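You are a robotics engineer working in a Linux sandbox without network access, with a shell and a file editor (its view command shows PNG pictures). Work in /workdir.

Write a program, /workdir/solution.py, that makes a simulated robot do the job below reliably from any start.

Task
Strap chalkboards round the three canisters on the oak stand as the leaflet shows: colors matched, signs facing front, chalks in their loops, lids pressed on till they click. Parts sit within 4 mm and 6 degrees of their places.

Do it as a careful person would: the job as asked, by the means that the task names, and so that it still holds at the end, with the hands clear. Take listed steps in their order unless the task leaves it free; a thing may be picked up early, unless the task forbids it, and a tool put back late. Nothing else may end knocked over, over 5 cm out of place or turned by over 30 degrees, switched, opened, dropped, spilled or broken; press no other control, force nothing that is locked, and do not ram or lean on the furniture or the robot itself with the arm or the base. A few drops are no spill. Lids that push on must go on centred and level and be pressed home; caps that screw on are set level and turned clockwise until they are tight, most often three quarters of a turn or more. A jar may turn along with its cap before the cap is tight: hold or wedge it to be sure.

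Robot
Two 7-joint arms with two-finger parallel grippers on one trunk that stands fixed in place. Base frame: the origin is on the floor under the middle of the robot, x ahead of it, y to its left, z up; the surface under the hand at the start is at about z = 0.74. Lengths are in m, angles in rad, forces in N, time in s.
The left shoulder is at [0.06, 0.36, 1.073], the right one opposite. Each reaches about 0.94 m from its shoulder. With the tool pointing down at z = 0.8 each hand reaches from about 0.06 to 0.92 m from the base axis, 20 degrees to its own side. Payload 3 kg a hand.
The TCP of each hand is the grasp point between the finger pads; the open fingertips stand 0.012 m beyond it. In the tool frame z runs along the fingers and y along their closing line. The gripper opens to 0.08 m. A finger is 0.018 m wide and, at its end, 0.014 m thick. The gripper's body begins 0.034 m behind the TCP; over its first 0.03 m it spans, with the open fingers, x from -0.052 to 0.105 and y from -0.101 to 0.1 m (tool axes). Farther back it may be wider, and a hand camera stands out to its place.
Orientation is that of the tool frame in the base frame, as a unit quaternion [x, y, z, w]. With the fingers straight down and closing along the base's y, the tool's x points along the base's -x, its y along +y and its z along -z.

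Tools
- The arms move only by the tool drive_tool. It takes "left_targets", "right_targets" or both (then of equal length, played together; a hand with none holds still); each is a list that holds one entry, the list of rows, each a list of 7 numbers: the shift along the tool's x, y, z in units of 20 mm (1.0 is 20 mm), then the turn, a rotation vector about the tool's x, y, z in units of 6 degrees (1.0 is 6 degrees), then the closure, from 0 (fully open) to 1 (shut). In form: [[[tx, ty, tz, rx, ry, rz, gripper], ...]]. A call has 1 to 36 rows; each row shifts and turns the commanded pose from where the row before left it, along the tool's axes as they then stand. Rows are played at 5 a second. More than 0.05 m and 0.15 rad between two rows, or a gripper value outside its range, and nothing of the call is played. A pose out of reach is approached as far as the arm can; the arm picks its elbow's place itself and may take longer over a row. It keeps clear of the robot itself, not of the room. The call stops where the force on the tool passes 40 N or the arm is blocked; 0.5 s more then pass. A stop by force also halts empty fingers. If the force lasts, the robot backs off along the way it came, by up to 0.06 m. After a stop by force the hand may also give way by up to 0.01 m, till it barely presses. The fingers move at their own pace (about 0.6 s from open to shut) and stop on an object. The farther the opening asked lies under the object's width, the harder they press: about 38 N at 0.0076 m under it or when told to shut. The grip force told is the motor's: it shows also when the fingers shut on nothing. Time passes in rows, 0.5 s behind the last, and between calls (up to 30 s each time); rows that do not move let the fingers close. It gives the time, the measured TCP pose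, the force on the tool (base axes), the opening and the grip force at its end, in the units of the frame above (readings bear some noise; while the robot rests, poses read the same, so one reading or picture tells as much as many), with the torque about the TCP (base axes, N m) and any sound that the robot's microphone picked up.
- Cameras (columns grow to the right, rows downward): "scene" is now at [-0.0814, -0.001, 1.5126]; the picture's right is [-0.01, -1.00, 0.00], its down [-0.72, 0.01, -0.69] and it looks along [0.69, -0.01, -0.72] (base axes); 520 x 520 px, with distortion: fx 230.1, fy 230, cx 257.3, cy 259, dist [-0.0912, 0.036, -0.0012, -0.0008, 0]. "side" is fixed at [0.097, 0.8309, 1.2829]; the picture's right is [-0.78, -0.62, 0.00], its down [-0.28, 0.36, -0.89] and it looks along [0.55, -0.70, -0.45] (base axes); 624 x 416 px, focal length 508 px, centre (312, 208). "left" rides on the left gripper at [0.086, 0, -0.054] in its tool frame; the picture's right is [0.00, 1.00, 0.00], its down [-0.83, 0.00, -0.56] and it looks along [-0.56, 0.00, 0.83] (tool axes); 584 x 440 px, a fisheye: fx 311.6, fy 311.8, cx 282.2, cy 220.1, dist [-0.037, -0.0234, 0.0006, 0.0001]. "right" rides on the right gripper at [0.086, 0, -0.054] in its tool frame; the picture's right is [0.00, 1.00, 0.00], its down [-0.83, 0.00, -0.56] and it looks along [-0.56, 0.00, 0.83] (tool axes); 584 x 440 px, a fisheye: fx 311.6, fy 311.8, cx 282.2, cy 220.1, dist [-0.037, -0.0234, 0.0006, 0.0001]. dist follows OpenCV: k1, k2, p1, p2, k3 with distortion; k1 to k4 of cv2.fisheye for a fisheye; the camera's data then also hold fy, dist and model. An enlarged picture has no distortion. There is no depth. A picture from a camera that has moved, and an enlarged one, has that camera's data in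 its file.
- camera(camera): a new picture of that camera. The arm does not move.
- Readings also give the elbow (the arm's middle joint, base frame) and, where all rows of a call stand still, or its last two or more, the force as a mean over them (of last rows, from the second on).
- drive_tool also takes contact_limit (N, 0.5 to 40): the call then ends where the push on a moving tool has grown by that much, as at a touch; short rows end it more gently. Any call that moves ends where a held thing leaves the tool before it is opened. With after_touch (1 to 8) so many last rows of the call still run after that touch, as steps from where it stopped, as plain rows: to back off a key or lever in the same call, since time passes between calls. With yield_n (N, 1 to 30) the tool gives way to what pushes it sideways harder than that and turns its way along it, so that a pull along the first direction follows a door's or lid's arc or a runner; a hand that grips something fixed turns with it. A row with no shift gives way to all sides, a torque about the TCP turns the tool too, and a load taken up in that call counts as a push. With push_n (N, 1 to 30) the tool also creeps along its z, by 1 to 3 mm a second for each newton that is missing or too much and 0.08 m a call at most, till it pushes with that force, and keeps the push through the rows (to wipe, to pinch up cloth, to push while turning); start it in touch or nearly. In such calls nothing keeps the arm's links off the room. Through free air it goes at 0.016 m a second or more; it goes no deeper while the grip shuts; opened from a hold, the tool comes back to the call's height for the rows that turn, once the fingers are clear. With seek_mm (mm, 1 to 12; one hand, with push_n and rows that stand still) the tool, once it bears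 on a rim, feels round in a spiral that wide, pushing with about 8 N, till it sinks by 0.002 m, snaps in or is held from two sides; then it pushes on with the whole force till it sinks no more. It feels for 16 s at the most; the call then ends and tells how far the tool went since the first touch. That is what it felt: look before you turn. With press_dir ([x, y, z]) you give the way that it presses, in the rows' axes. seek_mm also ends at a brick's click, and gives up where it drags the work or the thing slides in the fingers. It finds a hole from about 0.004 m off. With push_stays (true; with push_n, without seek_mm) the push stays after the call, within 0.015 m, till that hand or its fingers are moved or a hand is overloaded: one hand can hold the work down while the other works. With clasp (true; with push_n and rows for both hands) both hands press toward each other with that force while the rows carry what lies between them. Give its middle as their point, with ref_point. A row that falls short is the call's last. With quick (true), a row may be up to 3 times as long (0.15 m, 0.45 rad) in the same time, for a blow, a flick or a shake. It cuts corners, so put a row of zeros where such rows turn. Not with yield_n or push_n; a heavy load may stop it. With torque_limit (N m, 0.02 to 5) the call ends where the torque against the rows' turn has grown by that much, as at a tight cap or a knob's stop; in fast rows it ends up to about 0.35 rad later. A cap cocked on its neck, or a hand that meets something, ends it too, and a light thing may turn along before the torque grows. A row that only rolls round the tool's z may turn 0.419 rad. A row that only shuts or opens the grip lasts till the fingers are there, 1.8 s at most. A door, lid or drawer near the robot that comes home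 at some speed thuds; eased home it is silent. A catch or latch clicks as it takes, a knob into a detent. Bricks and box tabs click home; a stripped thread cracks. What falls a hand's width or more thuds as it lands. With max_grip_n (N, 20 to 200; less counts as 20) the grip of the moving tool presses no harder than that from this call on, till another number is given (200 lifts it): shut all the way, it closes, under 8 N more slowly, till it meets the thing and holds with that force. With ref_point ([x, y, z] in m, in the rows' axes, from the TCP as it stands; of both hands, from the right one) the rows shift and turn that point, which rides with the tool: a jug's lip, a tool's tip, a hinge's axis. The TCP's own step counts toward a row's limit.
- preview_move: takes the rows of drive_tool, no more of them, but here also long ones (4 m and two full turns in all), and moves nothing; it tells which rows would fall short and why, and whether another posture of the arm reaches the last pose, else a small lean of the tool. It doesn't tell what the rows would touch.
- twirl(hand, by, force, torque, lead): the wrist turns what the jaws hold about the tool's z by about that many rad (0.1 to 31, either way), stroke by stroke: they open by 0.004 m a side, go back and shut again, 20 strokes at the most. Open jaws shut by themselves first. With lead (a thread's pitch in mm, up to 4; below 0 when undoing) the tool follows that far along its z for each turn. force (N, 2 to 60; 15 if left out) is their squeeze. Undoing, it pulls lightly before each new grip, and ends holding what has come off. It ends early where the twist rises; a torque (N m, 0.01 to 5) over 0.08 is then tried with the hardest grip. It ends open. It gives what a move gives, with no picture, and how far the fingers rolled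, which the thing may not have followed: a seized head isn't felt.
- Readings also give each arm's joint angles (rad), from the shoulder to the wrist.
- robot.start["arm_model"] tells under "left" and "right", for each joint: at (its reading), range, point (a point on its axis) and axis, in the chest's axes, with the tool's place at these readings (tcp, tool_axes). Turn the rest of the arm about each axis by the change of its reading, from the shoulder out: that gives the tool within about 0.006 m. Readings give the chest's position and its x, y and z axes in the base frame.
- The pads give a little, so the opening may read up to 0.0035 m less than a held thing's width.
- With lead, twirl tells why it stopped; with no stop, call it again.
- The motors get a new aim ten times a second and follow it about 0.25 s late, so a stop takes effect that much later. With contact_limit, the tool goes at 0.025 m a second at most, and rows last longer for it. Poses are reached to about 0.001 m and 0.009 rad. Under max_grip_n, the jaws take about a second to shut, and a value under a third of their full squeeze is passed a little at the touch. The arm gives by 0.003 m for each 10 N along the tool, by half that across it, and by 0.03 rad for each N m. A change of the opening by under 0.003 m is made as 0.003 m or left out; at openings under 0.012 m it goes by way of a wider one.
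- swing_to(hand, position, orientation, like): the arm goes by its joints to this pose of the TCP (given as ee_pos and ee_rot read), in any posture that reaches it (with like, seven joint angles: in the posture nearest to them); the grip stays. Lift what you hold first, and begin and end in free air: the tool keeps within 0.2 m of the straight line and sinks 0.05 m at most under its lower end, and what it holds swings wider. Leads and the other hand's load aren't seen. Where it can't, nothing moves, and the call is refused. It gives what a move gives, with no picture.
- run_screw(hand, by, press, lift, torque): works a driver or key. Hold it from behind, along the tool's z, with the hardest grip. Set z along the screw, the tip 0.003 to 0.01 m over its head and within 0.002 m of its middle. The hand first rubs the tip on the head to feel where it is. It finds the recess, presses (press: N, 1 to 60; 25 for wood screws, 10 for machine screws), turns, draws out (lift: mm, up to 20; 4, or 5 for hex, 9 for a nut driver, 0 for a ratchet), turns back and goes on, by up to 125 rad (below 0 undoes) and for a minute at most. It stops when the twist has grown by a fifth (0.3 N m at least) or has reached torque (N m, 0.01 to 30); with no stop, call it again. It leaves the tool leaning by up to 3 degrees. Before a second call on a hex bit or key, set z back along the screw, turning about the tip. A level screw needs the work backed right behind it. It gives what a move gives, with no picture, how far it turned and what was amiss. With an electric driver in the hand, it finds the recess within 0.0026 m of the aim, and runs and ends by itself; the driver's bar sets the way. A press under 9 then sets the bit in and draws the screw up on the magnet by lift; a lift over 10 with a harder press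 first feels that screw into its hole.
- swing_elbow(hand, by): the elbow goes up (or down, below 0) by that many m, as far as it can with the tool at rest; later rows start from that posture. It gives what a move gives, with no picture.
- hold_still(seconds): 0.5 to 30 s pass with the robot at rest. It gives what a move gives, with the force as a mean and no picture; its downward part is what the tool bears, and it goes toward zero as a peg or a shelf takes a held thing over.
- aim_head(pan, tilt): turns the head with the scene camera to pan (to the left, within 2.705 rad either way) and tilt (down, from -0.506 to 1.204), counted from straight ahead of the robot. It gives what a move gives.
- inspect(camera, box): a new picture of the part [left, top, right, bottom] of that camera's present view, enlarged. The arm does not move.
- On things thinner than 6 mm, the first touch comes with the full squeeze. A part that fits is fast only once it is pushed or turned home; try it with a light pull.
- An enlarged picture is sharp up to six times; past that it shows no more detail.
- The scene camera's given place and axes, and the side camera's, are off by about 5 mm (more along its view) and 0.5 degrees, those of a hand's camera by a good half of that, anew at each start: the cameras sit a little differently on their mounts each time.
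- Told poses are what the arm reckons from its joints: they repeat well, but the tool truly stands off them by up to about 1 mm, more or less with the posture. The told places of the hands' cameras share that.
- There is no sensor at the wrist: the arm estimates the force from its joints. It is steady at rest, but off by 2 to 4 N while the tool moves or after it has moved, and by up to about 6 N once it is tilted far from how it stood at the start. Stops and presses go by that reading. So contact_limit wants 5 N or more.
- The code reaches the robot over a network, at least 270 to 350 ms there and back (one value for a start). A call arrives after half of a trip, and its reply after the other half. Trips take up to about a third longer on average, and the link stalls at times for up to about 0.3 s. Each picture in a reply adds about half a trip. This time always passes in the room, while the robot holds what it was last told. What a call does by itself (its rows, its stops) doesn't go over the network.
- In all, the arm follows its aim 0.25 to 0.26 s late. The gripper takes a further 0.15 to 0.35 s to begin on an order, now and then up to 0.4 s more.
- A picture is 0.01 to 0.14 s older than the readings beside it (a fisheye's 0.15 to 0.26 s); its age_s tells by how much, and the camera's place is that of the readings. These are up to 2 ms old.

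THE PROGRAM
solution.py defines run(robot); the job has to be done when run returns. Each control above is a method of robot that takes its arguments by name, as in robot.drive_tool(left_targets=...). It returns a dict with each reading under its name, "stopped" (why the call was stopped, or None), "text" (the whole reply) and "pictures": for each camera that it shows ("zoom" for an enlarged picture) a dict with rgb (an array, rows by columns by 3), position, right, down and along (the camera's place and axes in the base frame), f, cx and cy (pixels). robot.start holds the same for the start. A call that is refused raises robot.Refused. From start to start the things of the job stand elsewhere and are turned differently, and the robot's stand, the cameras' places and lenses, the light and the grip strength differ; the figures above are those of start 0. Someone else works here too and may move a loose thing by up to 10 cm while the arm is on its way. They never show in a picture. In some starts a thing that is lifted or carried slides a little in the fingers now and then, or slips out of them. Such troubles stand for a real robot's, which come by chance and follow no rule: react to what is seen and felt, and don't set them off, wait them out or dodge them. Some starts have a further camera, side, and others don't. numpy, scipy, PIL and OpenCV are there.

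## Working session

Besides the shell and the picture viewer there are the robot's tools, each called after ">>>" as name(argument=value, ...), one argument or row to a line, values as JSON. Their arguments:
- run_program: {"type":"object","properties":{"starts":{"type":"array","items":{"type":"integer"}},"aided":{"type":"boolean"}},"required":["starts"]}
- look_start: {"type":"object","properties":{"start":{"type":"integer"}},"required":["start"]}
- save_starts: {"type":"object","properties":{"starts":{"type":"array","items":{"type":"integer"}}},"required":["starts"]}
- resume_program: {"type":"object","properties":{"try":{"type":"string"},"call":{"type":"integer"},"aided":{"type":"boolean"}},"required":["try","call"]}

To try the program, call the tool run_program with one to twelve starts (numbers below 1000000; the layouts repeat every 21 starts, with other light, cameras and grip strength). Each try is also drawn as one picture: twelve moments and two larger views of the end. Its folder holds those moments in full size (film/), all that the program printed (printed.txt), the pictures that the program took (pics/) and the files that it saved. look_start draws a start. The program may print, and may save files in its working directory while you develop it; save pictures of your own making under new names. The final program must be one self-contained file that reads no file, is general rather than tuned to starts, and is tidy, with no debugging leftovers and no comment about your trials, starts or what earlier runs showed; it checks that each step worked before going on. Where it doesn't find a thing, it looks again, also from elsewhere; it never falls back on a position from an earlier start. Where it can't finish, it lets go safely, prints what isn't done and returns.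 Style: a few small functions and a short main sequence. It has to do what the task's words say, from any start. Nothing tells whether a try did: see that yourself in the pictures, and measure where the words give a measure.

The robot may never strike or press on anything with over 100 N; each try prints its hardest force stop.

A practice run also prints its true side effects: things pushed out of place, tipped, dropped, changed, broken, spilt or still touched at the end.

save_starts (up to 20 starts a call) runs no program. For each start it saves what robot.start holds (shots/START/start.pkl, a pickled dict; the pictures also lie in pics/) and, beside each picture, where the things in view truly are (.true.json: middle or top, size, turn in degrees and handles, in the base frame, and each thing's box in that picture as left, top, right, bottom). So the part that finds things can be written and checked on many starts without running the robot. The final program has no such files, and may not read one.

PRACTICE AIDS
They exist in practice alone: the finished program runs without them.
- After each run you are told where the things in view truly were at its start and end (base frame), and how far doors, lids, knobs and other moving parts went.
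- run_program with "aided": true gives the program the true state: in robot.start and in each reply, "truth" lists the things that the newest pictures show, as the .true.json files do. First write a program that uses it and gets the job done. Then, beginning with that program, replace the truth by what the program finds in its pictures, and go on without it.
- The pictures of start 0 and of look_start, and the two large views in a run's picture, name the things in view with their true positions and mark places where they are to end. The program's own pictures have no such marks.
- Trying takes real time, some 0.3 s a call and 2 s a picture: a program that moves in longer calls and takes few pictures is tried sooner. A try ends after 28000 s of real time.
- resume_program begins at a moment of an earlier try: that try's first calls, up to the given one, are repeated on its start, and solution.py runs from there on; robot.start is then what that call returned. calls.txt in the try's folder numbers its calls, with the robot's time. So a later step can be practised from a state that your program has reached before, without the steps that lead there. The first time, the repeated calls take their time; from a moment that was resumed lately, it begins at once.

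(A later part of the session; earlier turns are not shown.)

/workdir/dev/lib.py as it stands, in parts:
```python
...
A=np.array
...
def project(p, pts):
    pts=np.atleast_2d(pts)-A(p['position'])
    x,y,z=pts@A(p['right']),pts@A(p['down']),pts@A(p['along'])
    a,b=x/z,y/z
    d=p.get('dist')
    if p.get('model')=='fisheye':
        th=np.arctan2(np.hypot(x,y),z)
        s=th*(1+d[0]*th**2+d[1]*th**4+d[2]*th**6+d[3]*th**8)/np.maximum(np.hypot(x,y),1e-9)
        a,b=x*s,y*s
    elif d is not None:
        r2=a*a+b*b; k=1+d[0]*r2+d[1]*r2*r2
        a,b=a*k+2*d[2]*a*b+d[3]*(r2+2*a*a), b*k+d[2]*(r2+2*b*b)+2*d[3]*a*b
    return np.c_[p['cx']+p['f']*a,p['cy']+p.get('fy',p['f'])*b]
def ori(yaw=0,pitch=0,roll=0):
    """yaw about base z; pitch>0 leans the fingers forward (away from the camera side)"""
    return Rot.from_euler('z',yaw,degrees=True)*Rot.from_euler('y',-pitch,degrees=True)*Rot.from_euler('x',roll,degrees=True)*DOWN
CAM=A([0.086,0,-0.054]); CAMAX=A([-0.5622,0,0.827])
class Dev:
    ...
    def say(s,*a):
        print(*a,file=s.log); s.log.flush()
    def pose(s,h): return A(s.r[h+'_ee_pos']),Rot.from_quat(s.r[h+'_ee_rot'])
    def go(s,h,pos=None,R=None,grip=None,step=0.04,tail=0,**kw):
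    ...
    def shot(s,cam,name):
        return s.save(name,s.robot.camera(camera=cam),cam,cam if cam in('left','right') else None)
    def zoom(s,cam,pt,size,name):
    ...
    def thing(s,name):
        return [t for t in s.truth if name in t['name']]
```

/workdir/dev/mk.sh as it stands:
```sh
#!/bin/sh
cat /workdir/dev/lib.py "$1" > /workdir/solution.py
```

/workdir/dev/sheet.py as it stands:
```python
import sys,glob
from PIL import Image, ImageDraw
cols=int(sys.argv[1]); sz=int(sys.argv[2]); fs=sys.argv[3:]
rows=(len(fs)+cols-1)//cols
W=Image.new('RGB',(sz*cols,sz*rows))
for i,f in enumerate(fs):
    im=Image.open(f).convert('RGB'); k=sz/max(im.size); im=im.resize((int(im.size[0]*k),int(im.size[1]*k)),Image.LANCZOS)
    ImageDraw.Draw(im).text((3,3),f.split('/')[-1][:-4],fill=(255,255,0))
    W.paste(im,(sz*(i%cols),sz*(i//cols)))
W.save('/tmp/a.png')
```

View /tmp/a.png

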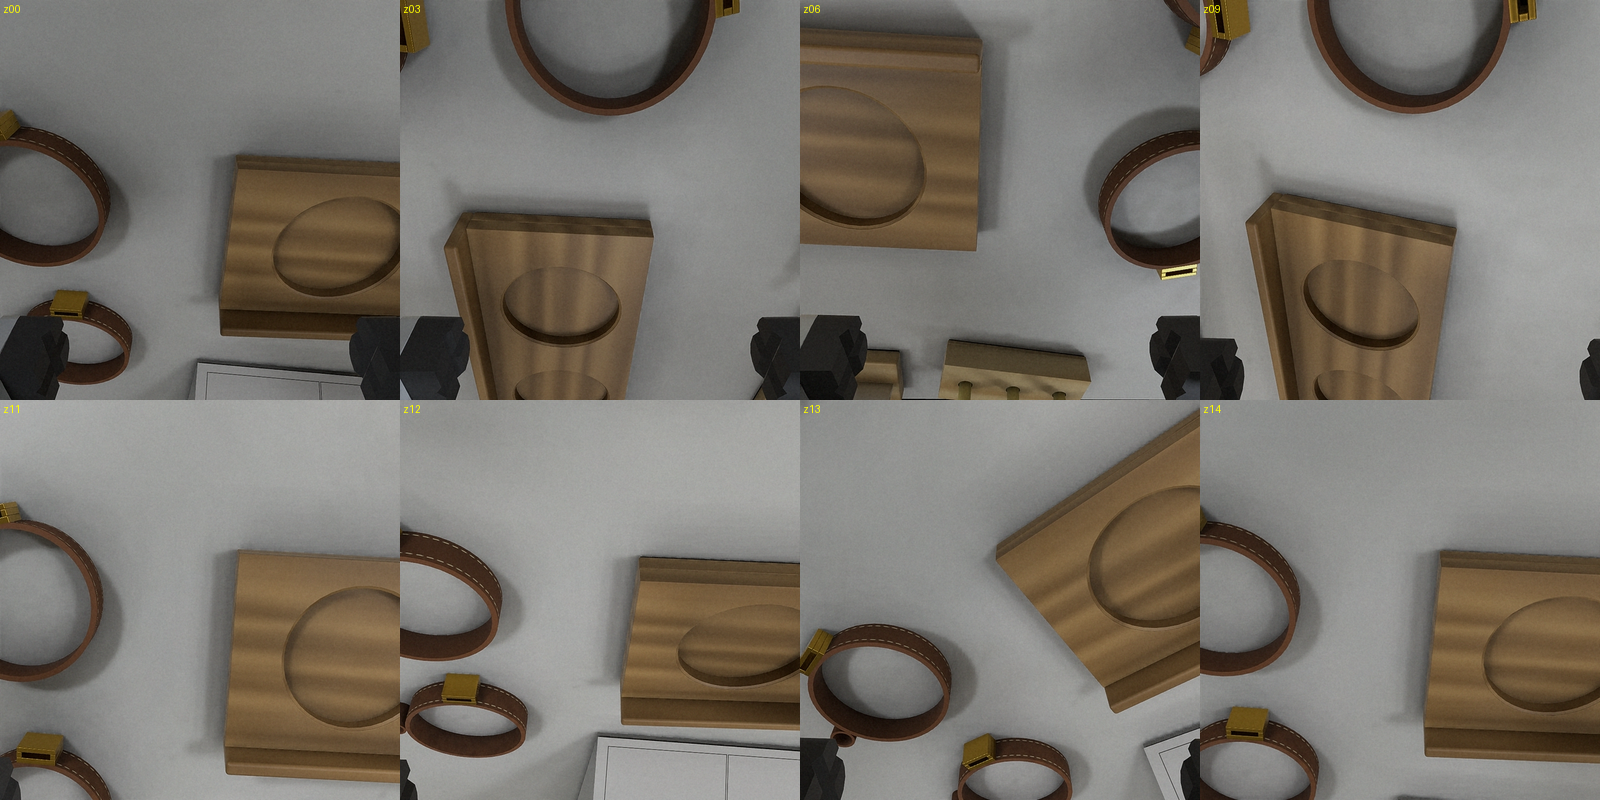

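```bash
cd /workdir; cat >> dev/lib.py <<'E'
SH={'left':A([.06,.36,1.073]),'right':A([.06,-.36,1.073])}
def stretch(h,p,R):
    z=R.apply([0,0,1]); d=p-0.207*z-SH[h]; a=d@z
    return np.hypot(a,np.linalg.norm(d-a*z)-0.088)
def goto(d,h,pos,yaw,pitch=0,roll=0,**kw):
    """turns by way of yaw steps so the wrist winds the intended way"""
    y0=getattr(d,'yaw',{}).get(h,0); d.yaw=getattr(d,'yaw',{})
    n=int(np.ceil(abs(yaw-y0)/100)); p0=d.pose(h)[0]
    for i in range(1,n): d.go(h,p0+(A(pos)-p0)*i/n,ori(y0+(yaw-y0)*i/n,pitch,roll))
    d.yaw[h]=yaw
    return d.go(h,pos,ori(yaw,pitch,roll),**kw)
E
cat > dev/e3.py <<'E'
def run(robot):
    d=Dev(robot)
    json.dump(d.truth,open('truth.json','w'))
    def views(h,name,pt,size,poses,zmin=0.87):
        sg=1 if h=='right' else -1
        for i,(yaw,pit,roll,dist) in enumerate(poses):
            R=ori(sg*yaw,pit,roll); p=A(pt)-R.apply(CAM+CAMAX*dist)
            while p[2]<zmin: p=p-R.apply(CAMAX*0.01)
            if stretch(h,p,R)>0.70: d.say('skip',name,i); continue
            goto(d,h,p,sg*yaw,pit,roll,tail=2); d.zoom(h,pt,size,f'{h}_{name}_{i}')
    P=[(0,0,0,.2),(0,-25,0,.2),(50,-10,0,.2),(90,0,0,.2),(135,0,0,.2),(180,0,0,.2),(180,-25,0,.2),(90,10,0,.26),(-45,0,0,.2),(0,15,0,.28)]
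    def fingers(h,pos):
        goto(d,h,pos,0)
        for g in (0,0.5,1):
            d.go(h,grip=g,tail=4); p,R=d.pose(h)
            d.zoom(h,p,0.12 if g==0 else 0.09 if g<1 else 0.05,f'{h}_fingers_{g}')
        d.go(h,grip=0,tail=2)
    d.go('left',[0.45,0.5,1.05])
    st=min(d.thing('strap'),key=lambda t:t['centre'][0])['centre']
    views('right','strap',A(st)+[0,0,0.005],0.135,P)
    ch=sorted(d.thing('chalk'),key=lambda t:t['centre'][1]); ch=[c for c in ch if 'yellow' in c['name']][1]['centre']
    views('right','chalk',A(ch),0.14,[P[i] for i in(0,1,3,5,7)])
    b=d.thing('green bordered')[0]['centre']
    views('right','board',A(b),0.1,[(0,30,0,.25),(0,-25,0,.2),(60,0,0,.2),(90,0,0,.2),(120,0,0,.2),(180,15,0,.2),(90,15,0,.25),(-70,0,0,.2)],0.9)
    s=d.thing('stand')[0]; a=np.radians(s['yaw']); pk=A(s['centre'])+0.115*A([np.cos(a),np.sin(a),0])
    views('right','pocket',pk,0.17,[P[i] for i in(0,1,3,5,6,9)],0.89)
    fingers('right',[0.6,-0.45,0.9])
    d.go('right',[0.45,-0.5,1.05])
    c=d.thing('blue enamel')[0]['centre']
    views('left','can',A(c)+[0,0,0.02],0.14,P,0.89)
    l=d.thing('pink knobbed')[0]['centre']
    views('left','lid',A(l),0.11,P,0.88)
    views('left','bblue',A(d.thing('blue bordered')[0]['centre']),0.1,[(0,30,0,.25),(90,0,0,.2)],0.9)
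    views('left','bpink',A(d.thing('pink bordered')[0]['centre']),0.1,[(0,30,0,.25),(90,0,0,.2)],0.9)
    fingers('left',[0.6,0.4,0.9])
    d.go('left',[0.45,0.5,1.05])
    d.shot('scene','scene'); d.zoom('scene',A(s['centre'])+[-0.05,0.2,0],0.65,'scene_l'); d.zoom('scene',A(s['centre'])+[-0.05,-0.25,0],0.65,'scene_r')
E
dev/mk.sh dev/e3.py
```

```text
(no output)
```

>>> run_program(
  starts=[6,12],
  aided=true,
)

```text
start 6: the program ran to its end; ended at 249 s after 133 calls; force stops 0; side effects: none; picture: runs/006_start6/film.png
truly, at the start (base frame, m): oak stand middle [0.722, -0.084, 0.758], turned -103.0 degrees; green enamel canister middle [0.657, 0.197, 0.785], turned -95.0 degrees; leather strap middle [0.905, -0.341, 0.749], turned -106.0 degrees; green bordered chalkboard middle [0.5, -0.142, 0.8], turned -90.0 degrees; yellow chalk middle [0.513, -0.239, 0.776], turned -83.0 degrees; pink enamel canister middle [0.771, 0.19, 0.785], turned -88.0 degrees; leather strap middle [0.736, -0.423, 0.749], turned -111.0 degrees; pink bordered chalkboard middle [0.499, 0.068, 0.8], turned -90.0 degrees; yellow chalk middle [0.517, -0.279, 0.776], turned -83.0 degrees; blue enamel canister middle [0.535, 0.186, 0.785], turned -90.0 degrees; leather strap middle [0.584, -0.508, 0.749], turned -58.0 degrees; blue bordered chalkboard middle [0.499, -0.037, 0.8], turned -90.0 degrees; yellow chalk middle [0.522, -0.319, 0.776], turned -83.0 degrees; green knobbed lid middle [0.835, 0.321, 0.758], turned -31.0 degrees; pink knobbed lid middle [0.537, 0.345, 0.758], turned 0.0 degrees; blue knobbed lid middle [0.665, 0.316, 0.758], turned -24.0 degrees
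truly, at the end (base frame, m): oak stand middle [0.722, -0.084, 0.758], turned -103.0 degrees; green enamel canister middle [0.657, 0.197, 0.785], turned -95.0 degrees; leather strap middle [0.905, -0.341, 0.749], turned -106.0 degrees; green bordered chalkboard middle [0.5, -0.142, 0.8], turned -90.0 degrees; yellow chalk middle [0.513, -0.239, 0.776], turned -83.0 degrees; pink enamel canister middle [0.771, 0.19, 0.785], turned -88.0 degrees; leather strap middle [0.736, -0.423, 0.749], turned -111.0 degrees; pink bordered chalkboard middle [0.499, 0.068, 0.8], turned -90.0 degrees; yellow chalk middle [0.517, -0.279, 0.776], turned -83.0 degrees; blue enamel canister middle [0.535, 0.186, 0.785], turned -90.0 degrees; leather strap middle [0.584, -0.508, 0.749], turned -58.0 degrees; blue bordered chalkboard middle [0.499, -0.037, 0.8], turned -90.0 degrees; yellow chalk middle [0.522, -0.319, 0.776], turned -83.0 degrees; green knobbed lid middle [0.835, 0.321, 0.758], turned -31.0 degrees; pink knobbed lid middle [0.537, 0.345, 0.758], turned 0.0 degrees; blue knobbed lid middle [0.665, 0.316, 0.758], turned -24.0 degrees

start 12: the program ran to its end; ended at 252 s after 131 calls; force stops 0; side effects: none; picture: runs/006_start12/film.png
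truly, at the start (base frame, m): oak stand middle [0.724, -0.03, 0.758], turned -90.0 degrees; green enamel canister middle [0.647, 0.244, 0.785], turned -86.0 degrees; leather strap middle [0.809, -0.321, 0.749], turned -122.0 degrees; green bordered chalkboard middle [0.524, -0.09, 0.8], turned -100.0 degrees; yellow chalk middle [0.521, -0.198, 0.776], turned -106.0 degrees; pink enamel canister middle [0.776, 0.231, 0.785], turned 118.0 degrees; leather strap middle [0.659, -0.346, 0.749], turned -90.0 degrees; pink bordered chalkboard middle [0.558, 0.117, 0.8], turned -100.0 degrees; yellow chalk middle [0.511, -0.237, 0.776], turned -106.0 degrees; blue enamel canister middle [0.526, 0.237, 0.785], turned -83.0 degrees; leather strap middle [0.54, -0.387, 0.749], turned -92.0 degrees; blue bordered chalkboard middle [0.541, 0.013, 0.8], turned -100.0 degrees; yellow chalk middle [0.5, -0.275, 0.776], turned -106.0 degrees; green knobbed lid middle [0.788, 0.366, 0.758], turned 17.0 degrees; pink knobbed lid middle [0.533, 0.386, 0.758], turned 8.0 degrees; blue knobbed lid middle [0.668, 0.377, 0.758], turned -12.0 degrees
truly, at the end (base frame, m): oak stand middle [0.724, -0.03, 0.758], turned -90.0 degrees; green enamel canister middle [0.647, 0.244, 0.785], turned -86.0 degrees; leather strap middle [0.809, -0.321, 0.749], turned -122.0 degrees; green bordered chalkboard middle [0.524, -0.09, 0.8], turned -100.0 degrees; yellow chalk middle [0.521, -0.198, 0.776], turned -106.0 degrees; pink enamel canister middle [0.776, 0.231, 0.785], turned 118.0 degrees; leather strap middle [0.659, -0.346, 0.749], turned -90.0 degrees; pink bordered chalkboard middle [0.558, 0.117, 0.8], turned -100.0 degrees; yellow chalk middle [0.511, -0.237, 0.776], turned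 -106.0 degrees; blue enamel canister middle [0.526, 0.237, 0.785], turned -83.0 degrees; leather strap middle [0.54, -0.387, 0.749], turned -92.0 degrees; blue bordered chalkboard middle [0.541, 0.013, 0.8], turned -100.0 degrees; yellow chalk middle [0.5, -0.275, 0.776], turned -106.0 degrees; green knobbed lid middle [0.788, 0.366, 0.758], turned 17.0 degrees; pink knobbed lid middle [0.533, 0.386, 0.758], turned 8.0 degrees; blue knobbed lid middle [0.668, 0.377, 0.758], turned -12.0 degrees
```

```bash
cd /workdir; ls -d runs/*|tail -2; R=$(ls -d runs/*|tail -1); grep -h -E 'skip|reach|refused' runs/00[67]*/log.txt | cut -c1-100; python3 dev/sheet.py 5 380 $R/scene_?.png $R/right_{chalk_[03],board_[0356],pocket_[13]}.png $R/left_{can_[057],lid_[07],b*_0}.png $R/*fingers_1.png
```

```text
runs/006_start12
runs/006_start6
skip pocket 1
```

View /tmp/a.png

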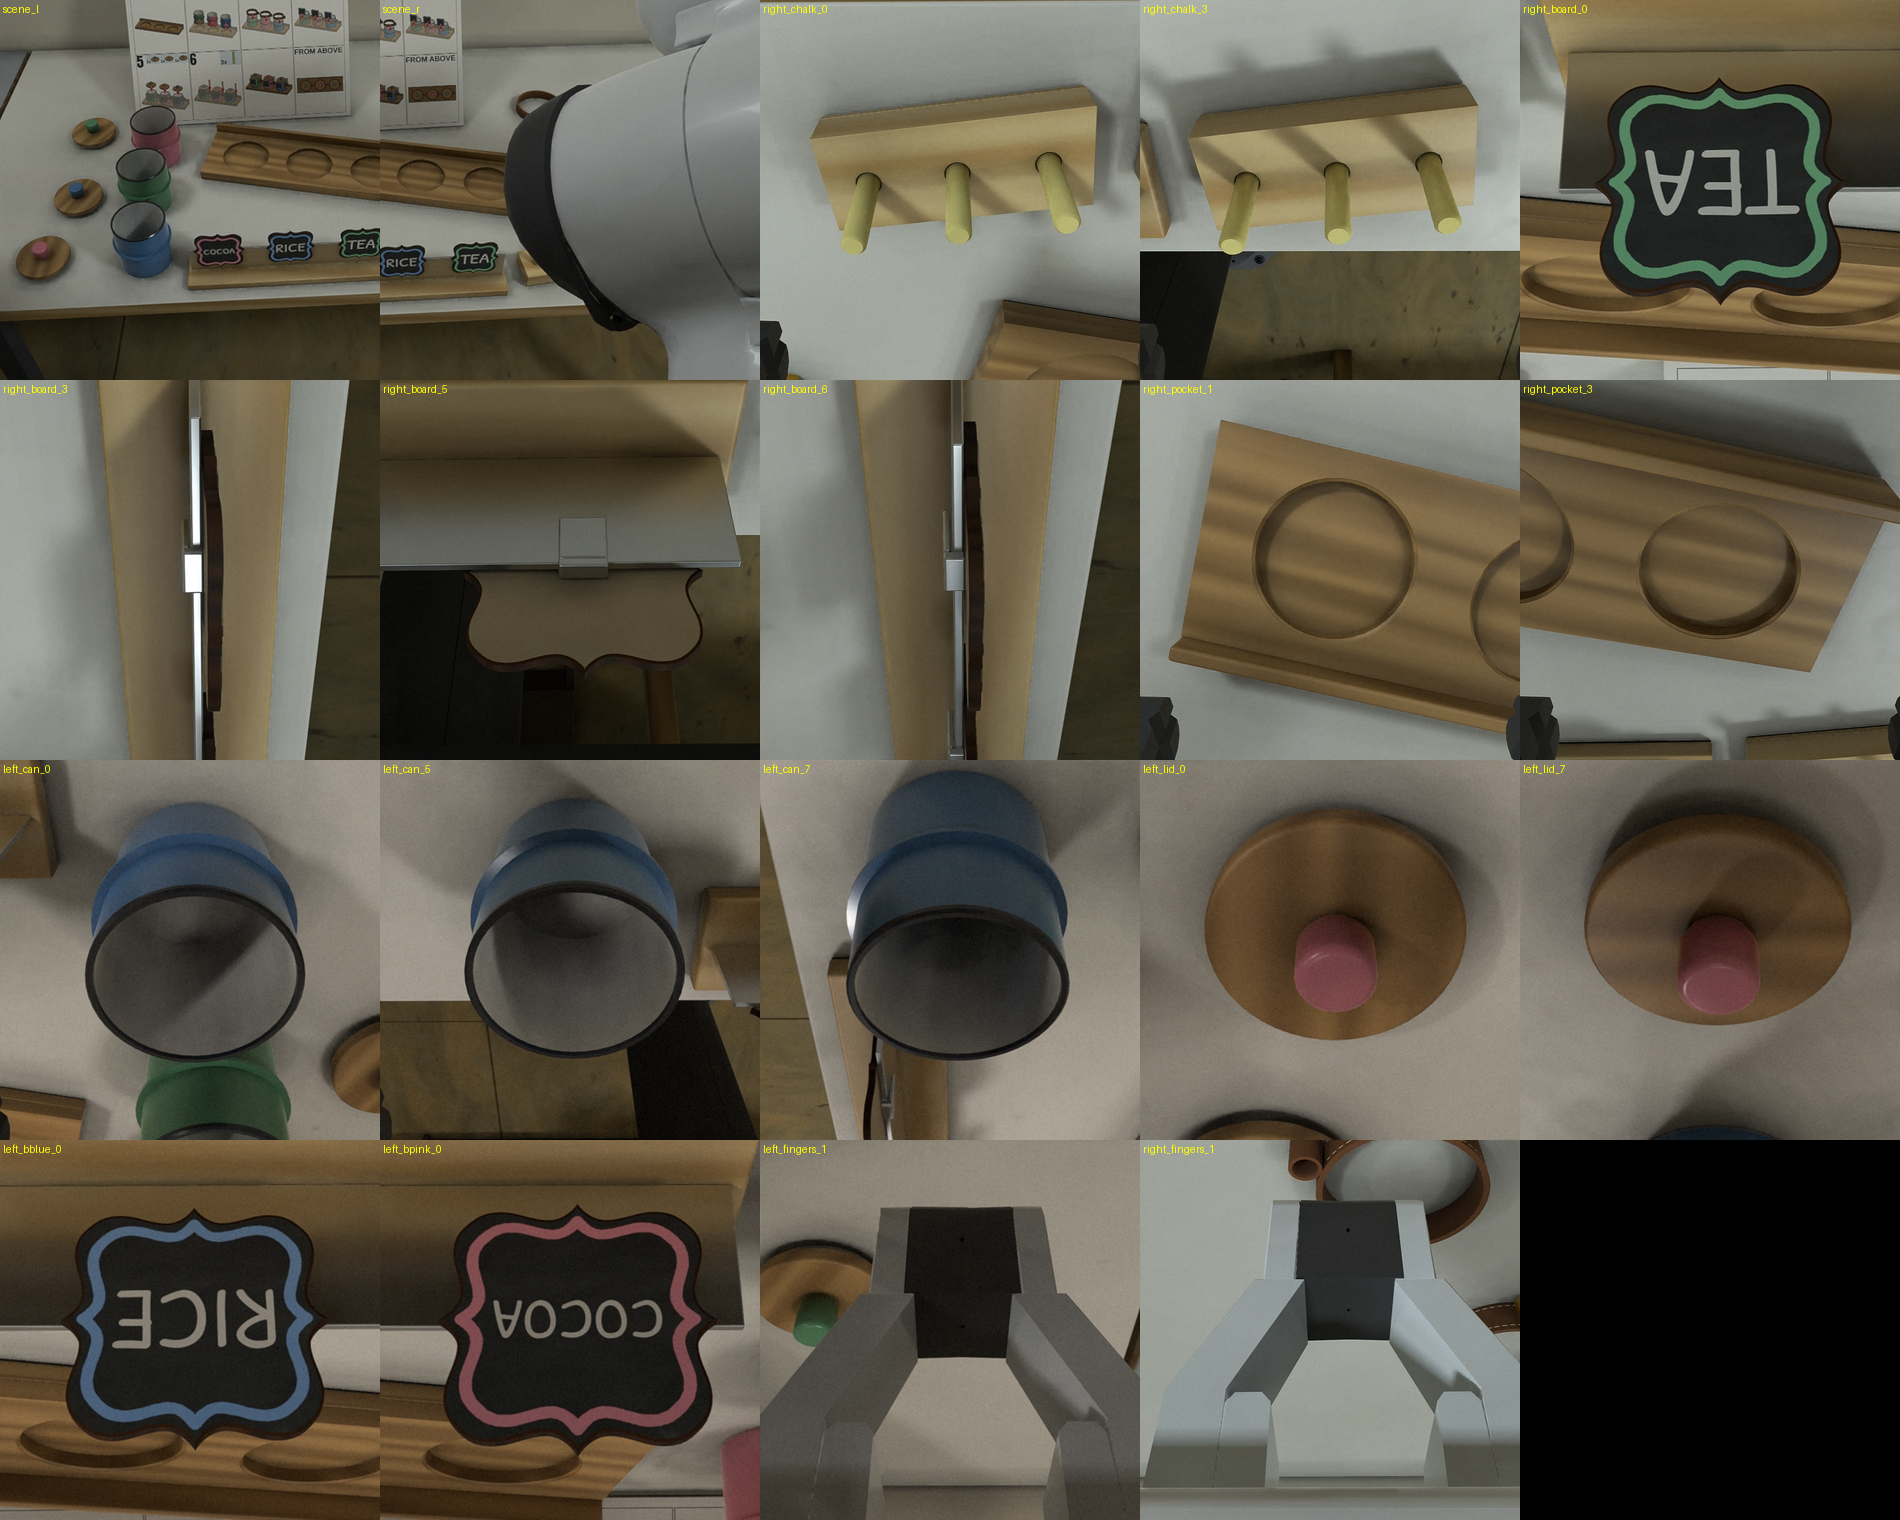

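```bash
cd /workdir; cat > dev/ba.py <<'E'
import sys; sys.path.insert(0,'/workdir/dev')
import numpy as np, cv2, pickle, glob, json
from scipy.spatial.transform import Rotation as Rot
from scipy.optimize import least_squares
A=np.array
CAM=A([0.086,0,-0.054])
class V:
    def __init__(s,f):
        p=pickle.load(open(f,'rb')); s.p=p; s.name=f.split('/')[-1][:-4]
        s.o=A(p['position']); s.R=Rot.from_matrix(np.c_[p['right'],p['down'],p['along']]).as_matrix()
        s.img=cv2.GaussianBlur(p['rgb'].astype(np.float32),(0,0),1.0)
    def pose(s,m):
        return s.o+s.R@m[:3], s.R@Rot.from_rotvec(m[3:6]).as_matrix()
    def proj(s,P,m):
        o,R=s.pose(m); q=(P-o)@R
        return np.c_[s.p['cx']+s.p['f']*q[:,0]/q[:,2],s.p['cy']+s.p['f']*q[:,1]/q[:,2]]
    def rays(s,uv,m):
        o,R=s.pose(m); uv=np.atleast_2d(uv)
        d=np.c_[(uv[:,0]-s.p['cx'])/s.p['f'],(uv[:,1]-s.p['cy'])/s.p['f'],np.ones(len(uv))]@R.T
        return o,d/np.linalg.norm(d,axis=1)[:,None]
    def edges(s,uv,n,reach):
        st=np.arange(-reach-1,reach+1.01,0.5); t=np.c_[-n[:,1],n[:,0]]
        prof=0
        for k in(-2,0,2):
            xy=(uv+k*t)[:,None,:]+st[None,:,None]*n[:,None,:]
            prof=prof+cv2.remap(s.img,xy[...,0].astype(np.float32),xy[...,1].astype(np.float32),cv2.INTER_CUBIC,borderMode=cv2.BORDER_REPLICATE)/3
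        g=np.linalg.norm(prof[:,2:]-prof[:,:-2],axis=2); sc=st[1:-1]
        pk=(g[:,1:-1]>=g[:,2:])&(g[:,1:-1]>=g[:,:-2])
        w=np.where(pk,np.sqrt(g[:,1:-1])*np.exp(-0.5*(sc[1:-1]/(0.7*reach))**2),0)
        i=w.argmax(1)+1; r=np.arange(len(uv)); a,b,c=g[r,i-1],g[r,i],g[r,i+1]
        off=sc[i]+0.25*(a-c)/np.minimum(a-2*b+c,-1e-6)
        H,W=s.img.shape[:2]
        ok=(w.max(1)>0)&(b>2.0)&(uv[:,0]>5)&(uv[:,1]>5)&(uv[:,0]<W-5)&(uv[:,1]<H-5)
        return off,ok,b
def circ(c,r,n=90):
    a=np.arange(n)*2*np.pi/n; e=np.c_[np.cos(a),np.sin(a),0*a]
    return A(c)+r*e,np.c_[-e[:,1],e[:,0],0*a],e
def seg(a,b,n=10):
    a,b=A(a,float),A(b,float); t=(np.arange(n)+1)/(n+1)
    return a+t[:,None]*(b-a),np.tile((b-a)/np.linalg.norm(b-a),(n,1))
def tube(P,T,eye,rho,side):
    n=np.cross(T,P-eye); n/=np.linalg.norm(n,axis=1)[:,None]
    return P+side*rho*n,T
def solve(views,model,x0,free,reaches=(14,9,6,4,3,3),prior={},draw=None,perview=False):
    """model(x,eye)->list of (P,T,mask) in the world"""
    x=dict(x0)
    for k in 'mx my mz rx ry rz'.split(): x.setdefault(k,0.)
    if perview:
        free=list(free); prior=dict(prior)
        for i in range(len(views)):
            for k in 'xyz': x.setdefault(f'v{i}{k}',0.); free.append(f'v{i}{k}'); prior[f'v{i}{k}']=(0,0.0003)
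    mount=lambda x,i: A([x[k] for k in 'mx my mz rx ry rz'.split()])+A([x.get(f'v{i}{k}',0) for k in 'xyz']+[0,0,0])
    def pts(x,i):
        v=views[i]; m=mount(x,i); E=model(x,v.pose(m)[0])
        return [np.concatenate([e[j] for e in E]) for j in range(3)]
    for reach in reaches:
        obs=[]
        for i,v in enumerate(views):
            P,T,M=pts(x,i); m=mount(x,i); uv=v.proj(P,m); t=v.proj(P+1e-5*T,m)-uv; t/=np.linalg.norm(t,axis=1)[:,None]+1e-12; n=np.c_[-t[:,1],t[:,0]]
            off,ok,b=v.edges(uv,n,reach); ok&=M
            obs.append((uv+off[:,None]*n,n,ok,np.sqrt(np.minimum(b,15)/15)))
        def res(z):
            y=dict(x); y.update({k:a/1e3 for k,a in zip(free,z)}); out=[]
            for i,(v,(q,n,ok,w)) in enumerate(zip(views,obs)):
                out.append((((v.proj(pts(y,i)[0],mount(y,i))-q)*n).sum(1)*w)[ok])
            out.append(A([3*(y[k]-mu)/sg for k,(mu,sg) in prior.items()]))
            return np.concatenate(out)
        npr=len(prior); fs=max(0.6,reach/5)
        def loss(z):
            r=np.vstack([np.log1p(z),1/(1+z),-1/(1+z)**2])
            if npr: r[0,-npr:]=z[-npr:]; r[1,-npr:]=1; r[2,-npr:]=0
            return r
        r=least_squares(res,[x[k]*1e3 for k in free],loss=loss,f_scale=fs,max_nfev=8,x_scale='jac')
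        x.update({k:a/1e3 for k,a in zip(free,r.x)})
    print('median px',np.median(np.abs(r.fun)).round(3),'n',len(r.fun))
    print({k:round(float(x[k]*(1e3 if k not in('rx','ry','rz','yaw','tilt') else 57.296)),2) for k in free if k[0]!='v'})
    if perview: print('per view rms',np.round(np.std([[x[f'v{i}{k}']*1e3 for k in 'xyz'] for i in range(len(views))],0),2))
    if draw:
        ims=[]
        for i in draw:
            v=views[i]; im=cv2.resize(v.p['rgb'][...,::-1],None,fx=1,fy=1); P,T,M=pts(x,i)
            for u in v.proj(P,mount(x,i))[M]: cv2.circle(im,(int(u[0]*16),int(u[1]*16)),12,(0,255,0),-1,cv2.LINE_AA,4)
            ims.append(cv2.resize(im,(584,584)))
        cv2.imwrite('/tmp/a.png',np.hstack(ims))
    return x
def place(E,x):
    R=Rot.from_euler('z',x['yaw']).as_matrix(); c=A([x['x'],x['y'],x['z']])
    return [(P@R.T+c,T@R.T,M) for P,T,M in E]
def local(eye,x):
    R=Rot.from_euler('z',x['yaw']).as_matrix(); return (eye-A([x['x'],x['y'],x['z']]))@R
def allv(P): return np.ones(len(P),bool)
def strap(x,eye):
    e=local(eye,x); E=[]
    for r,sg in((x['ri'],-1),(x['ro'],1)):
        P,T,N=circ([0,0,0],r); free=(sg<0)|((N[:,1]>-0.95)&(N[:,0]<0.97)); E.append((P,T,free))
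        P,T,N=circ([0,0,-x['h']],r); E.append((P,T,(sg*((e-P)*N).sum(1)>0.03)&((sg<0)|((N[:,1]>-0.85)&(N[:,0]<0.85)))))
    for r in(x['li'],x['lo']):
        P,T,N=circ([x['lx'],0,x['lz']],r,30); E.append((P,T,(N[:,0]>-0.7)|(r==x['li'])))
    w,a,b,z=x['bw'],-x['ba'],-x['bb'],x['bz']
    for p,q in(((-w,a),(-w,b)),((w,a),(w,b)),((-w,b),(w,b))):
        P,T=seg([*p,z],[*q,z]); E.append((P,T,allv(P)))
    w,a,b=x['sw'],-x['sa'],-x['sb']
    for p,q in(((-w,a),(-w,b)),((w,a),(w,b)),((-w,b),(w,b)),((-w,a),(w,a))):
        P,T=seg([*p,z],[*q,z],8 if p[0]!=q[0] else 3); E.append((P,T,allv(P)))
    return place(E,x)
def can(x,eye):
    e=local(eye,x); E=[]
    P,T,N=circ([0,0,0],x['rc'])
    for s in(-1,1): E.append((*tube(P,T,e,x['rho'],s),allv(P)))
    P,T,N=circ([0,0,-x['hb']],x['rb']); d=((e-P)*N).sum(1); E.append((P,T,d>-0.01))
    P,T,N=circ([0,0,-x['hb2']],x['rw']); d=((e-P)*N).sum(1); E.append((P,T,d>0.02))
    P,T,N=circ([0,0,-x['h']],x['rw']); d=((e-P)*N).sum(1); E.append((P,T,d>0.05))
    return place(E,x)
def truth(run,name): return [t for t in json.load(open(run+'/truth.json')) if name in t['name']]
M6='mx my mz rx ry rz'.split()
MP={k:(0,0.003) for k in M6[:3]}|{k:(0,0.005) for k in M6[3:]}
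E
cat > dev/ba1.py <<'E'
from ba import *
mounts={}
for run in ('/workdir/runs/006_start6','/workdir/runs/006_start12'):
    t=min(truth(run,'strap'),key=lambda t:t['centre'][0]); print(t)
    views=[V(f) for f in sorted(glob.glob(run+'/right_strap_*.pkl'))]
    yaw=np.radians(t['yaw']); c=A(t['centre'])+Rot.from_euler('z',yaw).apply([-0.0085,0.005,0])
    x=dict(x=c[0],y=c[1],z=0.758,yaw=yaw,ri=.0412,ro=.0442,h=.018,li=.006,lo=.0085,lx=.053,lz=0,bw=.011,ba=.0442,bb=.054,bz=0,sw=.008,sa=.0475,sb=.051)
    x=solve(views,strap,x,M6+['x','y','z','yaw'],(30,25,20,14,9,6),MP)
    x=solve(views,strap,x,M6+[k for k in x if k not in M6+['ba']],(6,4,3,3),MP,draw=[1,4,7])
    mounts[run,'right']=x
    x=solve(views,strap,x,M6+[k for k in x if k not in M6+['ba']],(3,),MP,perview=True)
pickle.dump(mounts,open('/tmp/mr.pkl','wb'))
E
cd dev; time python3 ba1.py
```

```text
{'name': 'leather strap', 'centre': [0.584, -0.508, 0.749], 'size': [0.106, 0.098, 0.018], 'yaw': -58.0, 'tilt': 0, 'foot_top_z': [0.74, 0.758]}
median px 0.719 n 3281
{'mx': -1.85, 'my': 0.79, 'mz': -6.49, 'rx': 0.06, 'ry': -0.21, 'rz': 0.37, 'x': 583.88, 'y': -499.69, 'z': 757.59, 'yaw': -58.04}
median px 0.317 n 3209
{'mx': -1.82, 'my': 0.73, 'mz': -6.0, 'rx': 0.03, 'ry': -0.22, 'rz': 0.34, 'x': 583.84, 'y': -499.78, 'z': 757.67, 'yaw': -57.97, 'ri': 40.99, 'ro': 44.24, 'h': 17.05, 'li': 6.43, 'lo': 8.38, 'lx': 52.61, 'lz': 0.13, 'bw': 11.11, 'bb': 53.5, 'bz': -0.02, 'sw': 8.35, 'sa': 47.38, 'sb': 50.1}
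median px 0.314 n 3239
{'mx': -1.82, 'my': 0.73, 'mz': -6.0, 'rx': 0.03, 'ry': -0.22, 'rz': 0.34, 'x': 583.84, 'y': -499.78, 'z': 757.67, 'yaw': -57.97, 'ri': 40.99, 'ro': 44.24, 'h': 17.05, 'li': 6.43, 'lo': 8.38, 'lx': 52.61, 'lz': 0.13, 'bw': 11.11, 'bb': 53.5, 'bz': -0.02, 'sw': 8.35, 'sa': 47.38, 'sb': 50.1}
per view rms [0. 0. 0.]
{'name': 'leather strap', 'centre': [0.54, -0.387, 0.749], 'size': [0.106, 0.098, 0.018], 'yaw': -92.0, 'tilt': 0, 'foot_top_z': [0.74, 0.758]}
median px 0.757 n 3289
{'mx': -2.08, 'my': 1.1, 'mz': 2.97, 'rx': 0.09, 'ry': 0.07, 'rz': -0.1, 'x': 544.06, 'y': -379.31, 'z': 757.9, 'yaw': -91.74}
median px 0.311 n 3169
{'mx': -2.13, 'my': 0.94, 'mz': 4.01, 'rx': 0.03, 'ry': 0.08, 'rz': -0.14, 'x': 543.94, 'y': -379.38, 'z': 757.94, 'yaw': -91.68, 'ri': 40.89, 'ro': 44.12, 'h': 16.88, 'li': 6.43, 'lo': 8.36, 'lx': 52.45, 'lz': 0.01, 'bw': 11.1, 'bb': 56.32, 'bz': -0.08, 'sw': 8.23, 'sa': 46.1, 'sb': 49.82}
median px 0.174 n 3198
{'mx': -1.78, 'my': 0.81, 'mz': 3.37, 'rx': -0.03, 'ry': -0.01, 'rz': -0.08, 'x': 544.01, 'y': -379.39, 'z': 758.15, 'yaw': -91.75, 'ri': 40.99, 'ro': 44.22, 'h': 16.85, 'li': 6.45, 'lo': 8.38, 'lx': 52.58, 'lz': 0.0, 'bw': 11.15, 'bb': 56.46, 'bz': -0.11, 'sw': 8.25, 'sa': 46.2, 'sb': 49.97}
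per view rms [0.09 0.08 0.05]
real	0m11.099s
user	0m17.562s
sys	0m0.255s
```

View /tmp/a.png

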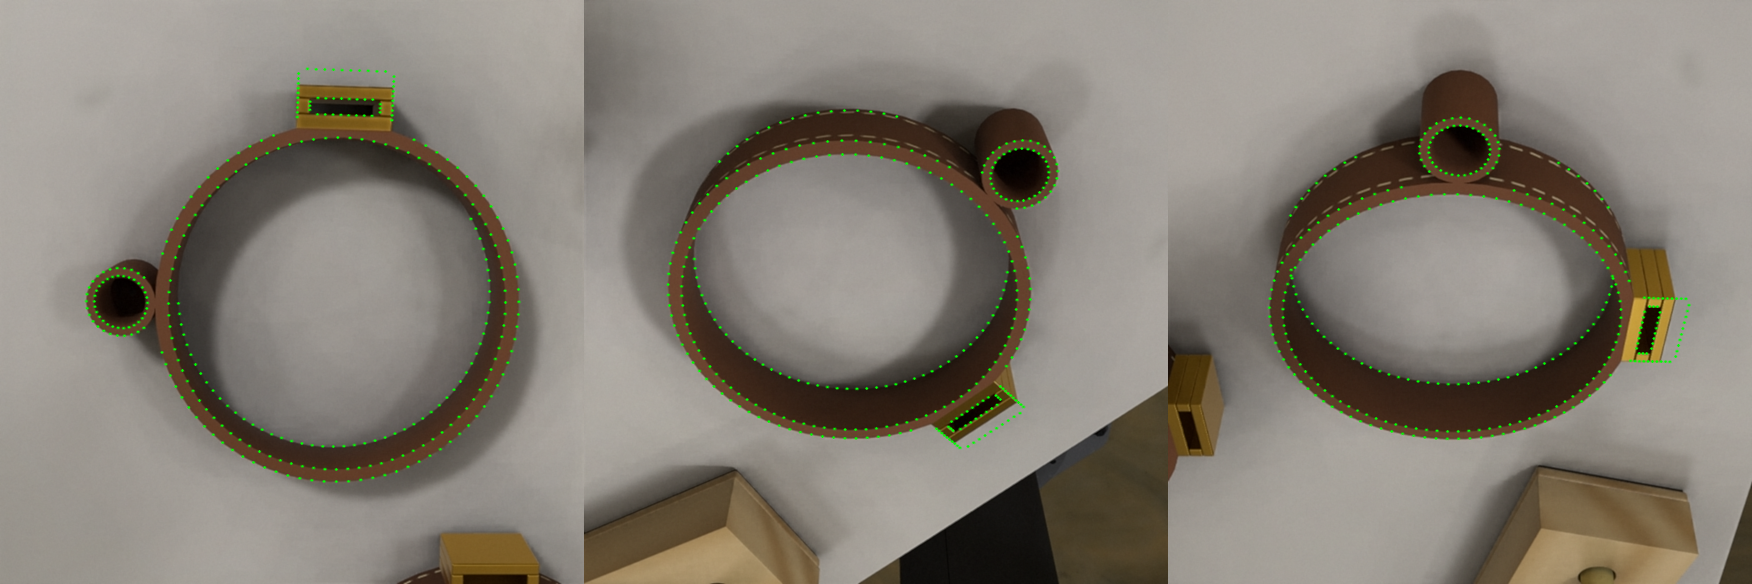

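```bash
cd /workdir/dev; cat >> ba.py <<'E'
def ortho(v,m,c,ex,ey,w,h,res):
    """picture of the plane through c spanned by ex, ey; w,h half sizes in mm; res px per mm; grid marks every 5 mm"""
    X,Y=np.meshgrid(np.arange(-w*res,w*res)/res/1e3,-np.arange(-h*res,h*res)/res/1e3)
    P=A(c)+X[...,None]*A(ex)+Y[...,None]*A(ey); uv=v.proj(P.reshape(-1,3),m).reshape(*X.shape,2).astype(np.float32)
    return cv2.remap(v.p['rgb'][...,::-1],uv[...,0],uv[...,1],cv2.INTER_CUBIC)
def grid(im,w,h,res,step=5,gain=1.4):
    im=np.clip(im*gain,0,255).astype(np.uint8).copy()
    for x in range(-(w//step)*step,w+1,step):
        for y in range(-(h//step)*step,h+1,step):
            cv2.circle(im,(int((x+w)*res),int((h-y)*res)),3 if x==0 and y==0 else 1,(0,255,0),-1)
    return im
mnt=lambda x:A([x[k] for k in M6])
E
cat > ba2.py <<'E'
from ba import *
mounts=pickle.load(open('/tmp/mr.pkl','rb'))
def lid(x,eye):
    e=local(eye,x); E=[]
    P,T,N=circ([0,0,0],x['r']); d=((e-P)*N).sum(1); E.append((*tube(P,T,e,x['rho'],-1),d<0))
    P,T,N=circ([0,0,-x['t']],x['r2']); d=((e-P)*N).sum(1); E.append((P,T,d>0.02))
    P,T,N=circ([0,0,x['hk']],x['rk'],30); d=((e-P)*N).sum(1); E.append((*tube(P,T,e,0.002,-1),d<0))
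    P,T,N=circ([0,0,x['hk0']],x['rk0'],30); d=((e-P)*N).sum(1); E.append((P,T,d>0.01))
    return place(E,x)
ims=[]
for run in ('/workdir/runs/006_start6','/workdir/runs/006_start12'):
    t=truth(run,'blue enamel')[0]; print(t['centre'])
    views=[V(f) for f in sorted(glob.glob(run+'/left_can_*.pkl'))]
    c=t['centre']
    x=dict(x=c[0],y=c[1],z=0.829,yaw=0,rc=.039,rho=.0015,rb=.0445,hb=.045,hb2=.042,rw=.040,h=.089)
    x=solve(views,can,x,M6+['x','y','z'],(30,25,20,14,9,6),MP)
    x=solve(views,can,x,M6+[k for k in x if k not in M6+['yaw']],(10,8,6,4,3,3),MP,draw=[1,4,7])
    mounts[run,'left']=x
    ims.append(cv2.imread('/tmp/a.png'))
    t=truth(run,'pink knobbed')[0]; print(t['centre']); c=t['centre']
    views=[V(f) for f in sorted(glob.glob(run+'/left_lid_*.pkl'))]
    y={k:x[k] for k in M6}|dict(x=c[0],y=c[1],z=0.755,yaw=0,r=.039,rho=.0015,t=.007,r2=.0405,hk=.019,rk=.009,hk0=0.002,rk0=.011)
    y=solve(views,lid,y,[k for k in y if k not in M6+['yaw','rho']],(20,14,10,8,6,4,3,3),draw=[1,4,9])
ims.append(cv2.imread('/tmp/a.png'))
pickle.dump(mounts,open('/workdir/dev/mounts.pkl','wb'))
cv2.imwrite('/tmp/a.png',np.vstack(ims[1:]))
E
time python3 ba2.py
```

```text
[0.535, 0.186, 0.785]
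median px 0.451 n 2350
{'mx': -1.61, 'my': 1.3, 'mz': -1.59, 'rx': -0.04, 'ry': 0.02, 'rz': 0.06, 'x': 535.97, 'y': 185.99, 'z': 828.86}
median px 0.336 n 2394
{'mx': -1.52, 'my': 1.75, 'mz': 0.94, 'rx': 0.09, 'ry': 0.0, 'rz': 0.06, 'x': 535.98, 'y': 186.01, 'z': 828.76, 'rc': 38.44, 'rho': 1.5, 'rb': 44.04, 'hb': 37.45, 'hb2': 39.84, 'rw': 39.54, 'h': 89.15}
[0.537, 0.345, 0.758]
median px 0.373 n 1139
{'x': 537.77, 'y': 344.65, 'z': 753.32, 'r': 38.94, 't': 6.12, 'r2': 40.67, 'hk': 20.27, 'rk': 9.91, 'hk0': 4.89, 'rk0': 11.85}
[0.526, 0.237, 0.785]
median px 0.802 n 2275
{'mx': 0.46, 'my': 1.41, 'mz': -2.44, 'rx': -0.45, 'ry': -0.08, 'rz': 0.38, 'x': 524.57, 'y': 236.94, 'z': 829.31}
median px 0.55 n 2352
{'mx': 0.71, 'my': 1.17, 'mz': 1.05, 'rx': -0.49, 'ry': -0.18, 'rz': 0.23, 'x': 524.53, 'y': 236.9, 'z': 828.79, 'rc': 38.37, 'rho': 1.48, 'rb': 43.81, 'hb': 37.43, 'hb2': 37.19, 'rw': 39.76, 'h': 86.81}
[0.533, 0.386, 0.758]
median px 0.695 n 1069
{'x': 532.13, 'y': 384.75, 'z': 754.31, 'r': 38.66, 't': 7.65, 'r2': 40.14, 'hk': 19.76, 'rk': 9.89, 'hk0': 4.52, 'rk0': 11.85}
real	0m12.194s
user	0m22.503s
sys	0m0.179s
```

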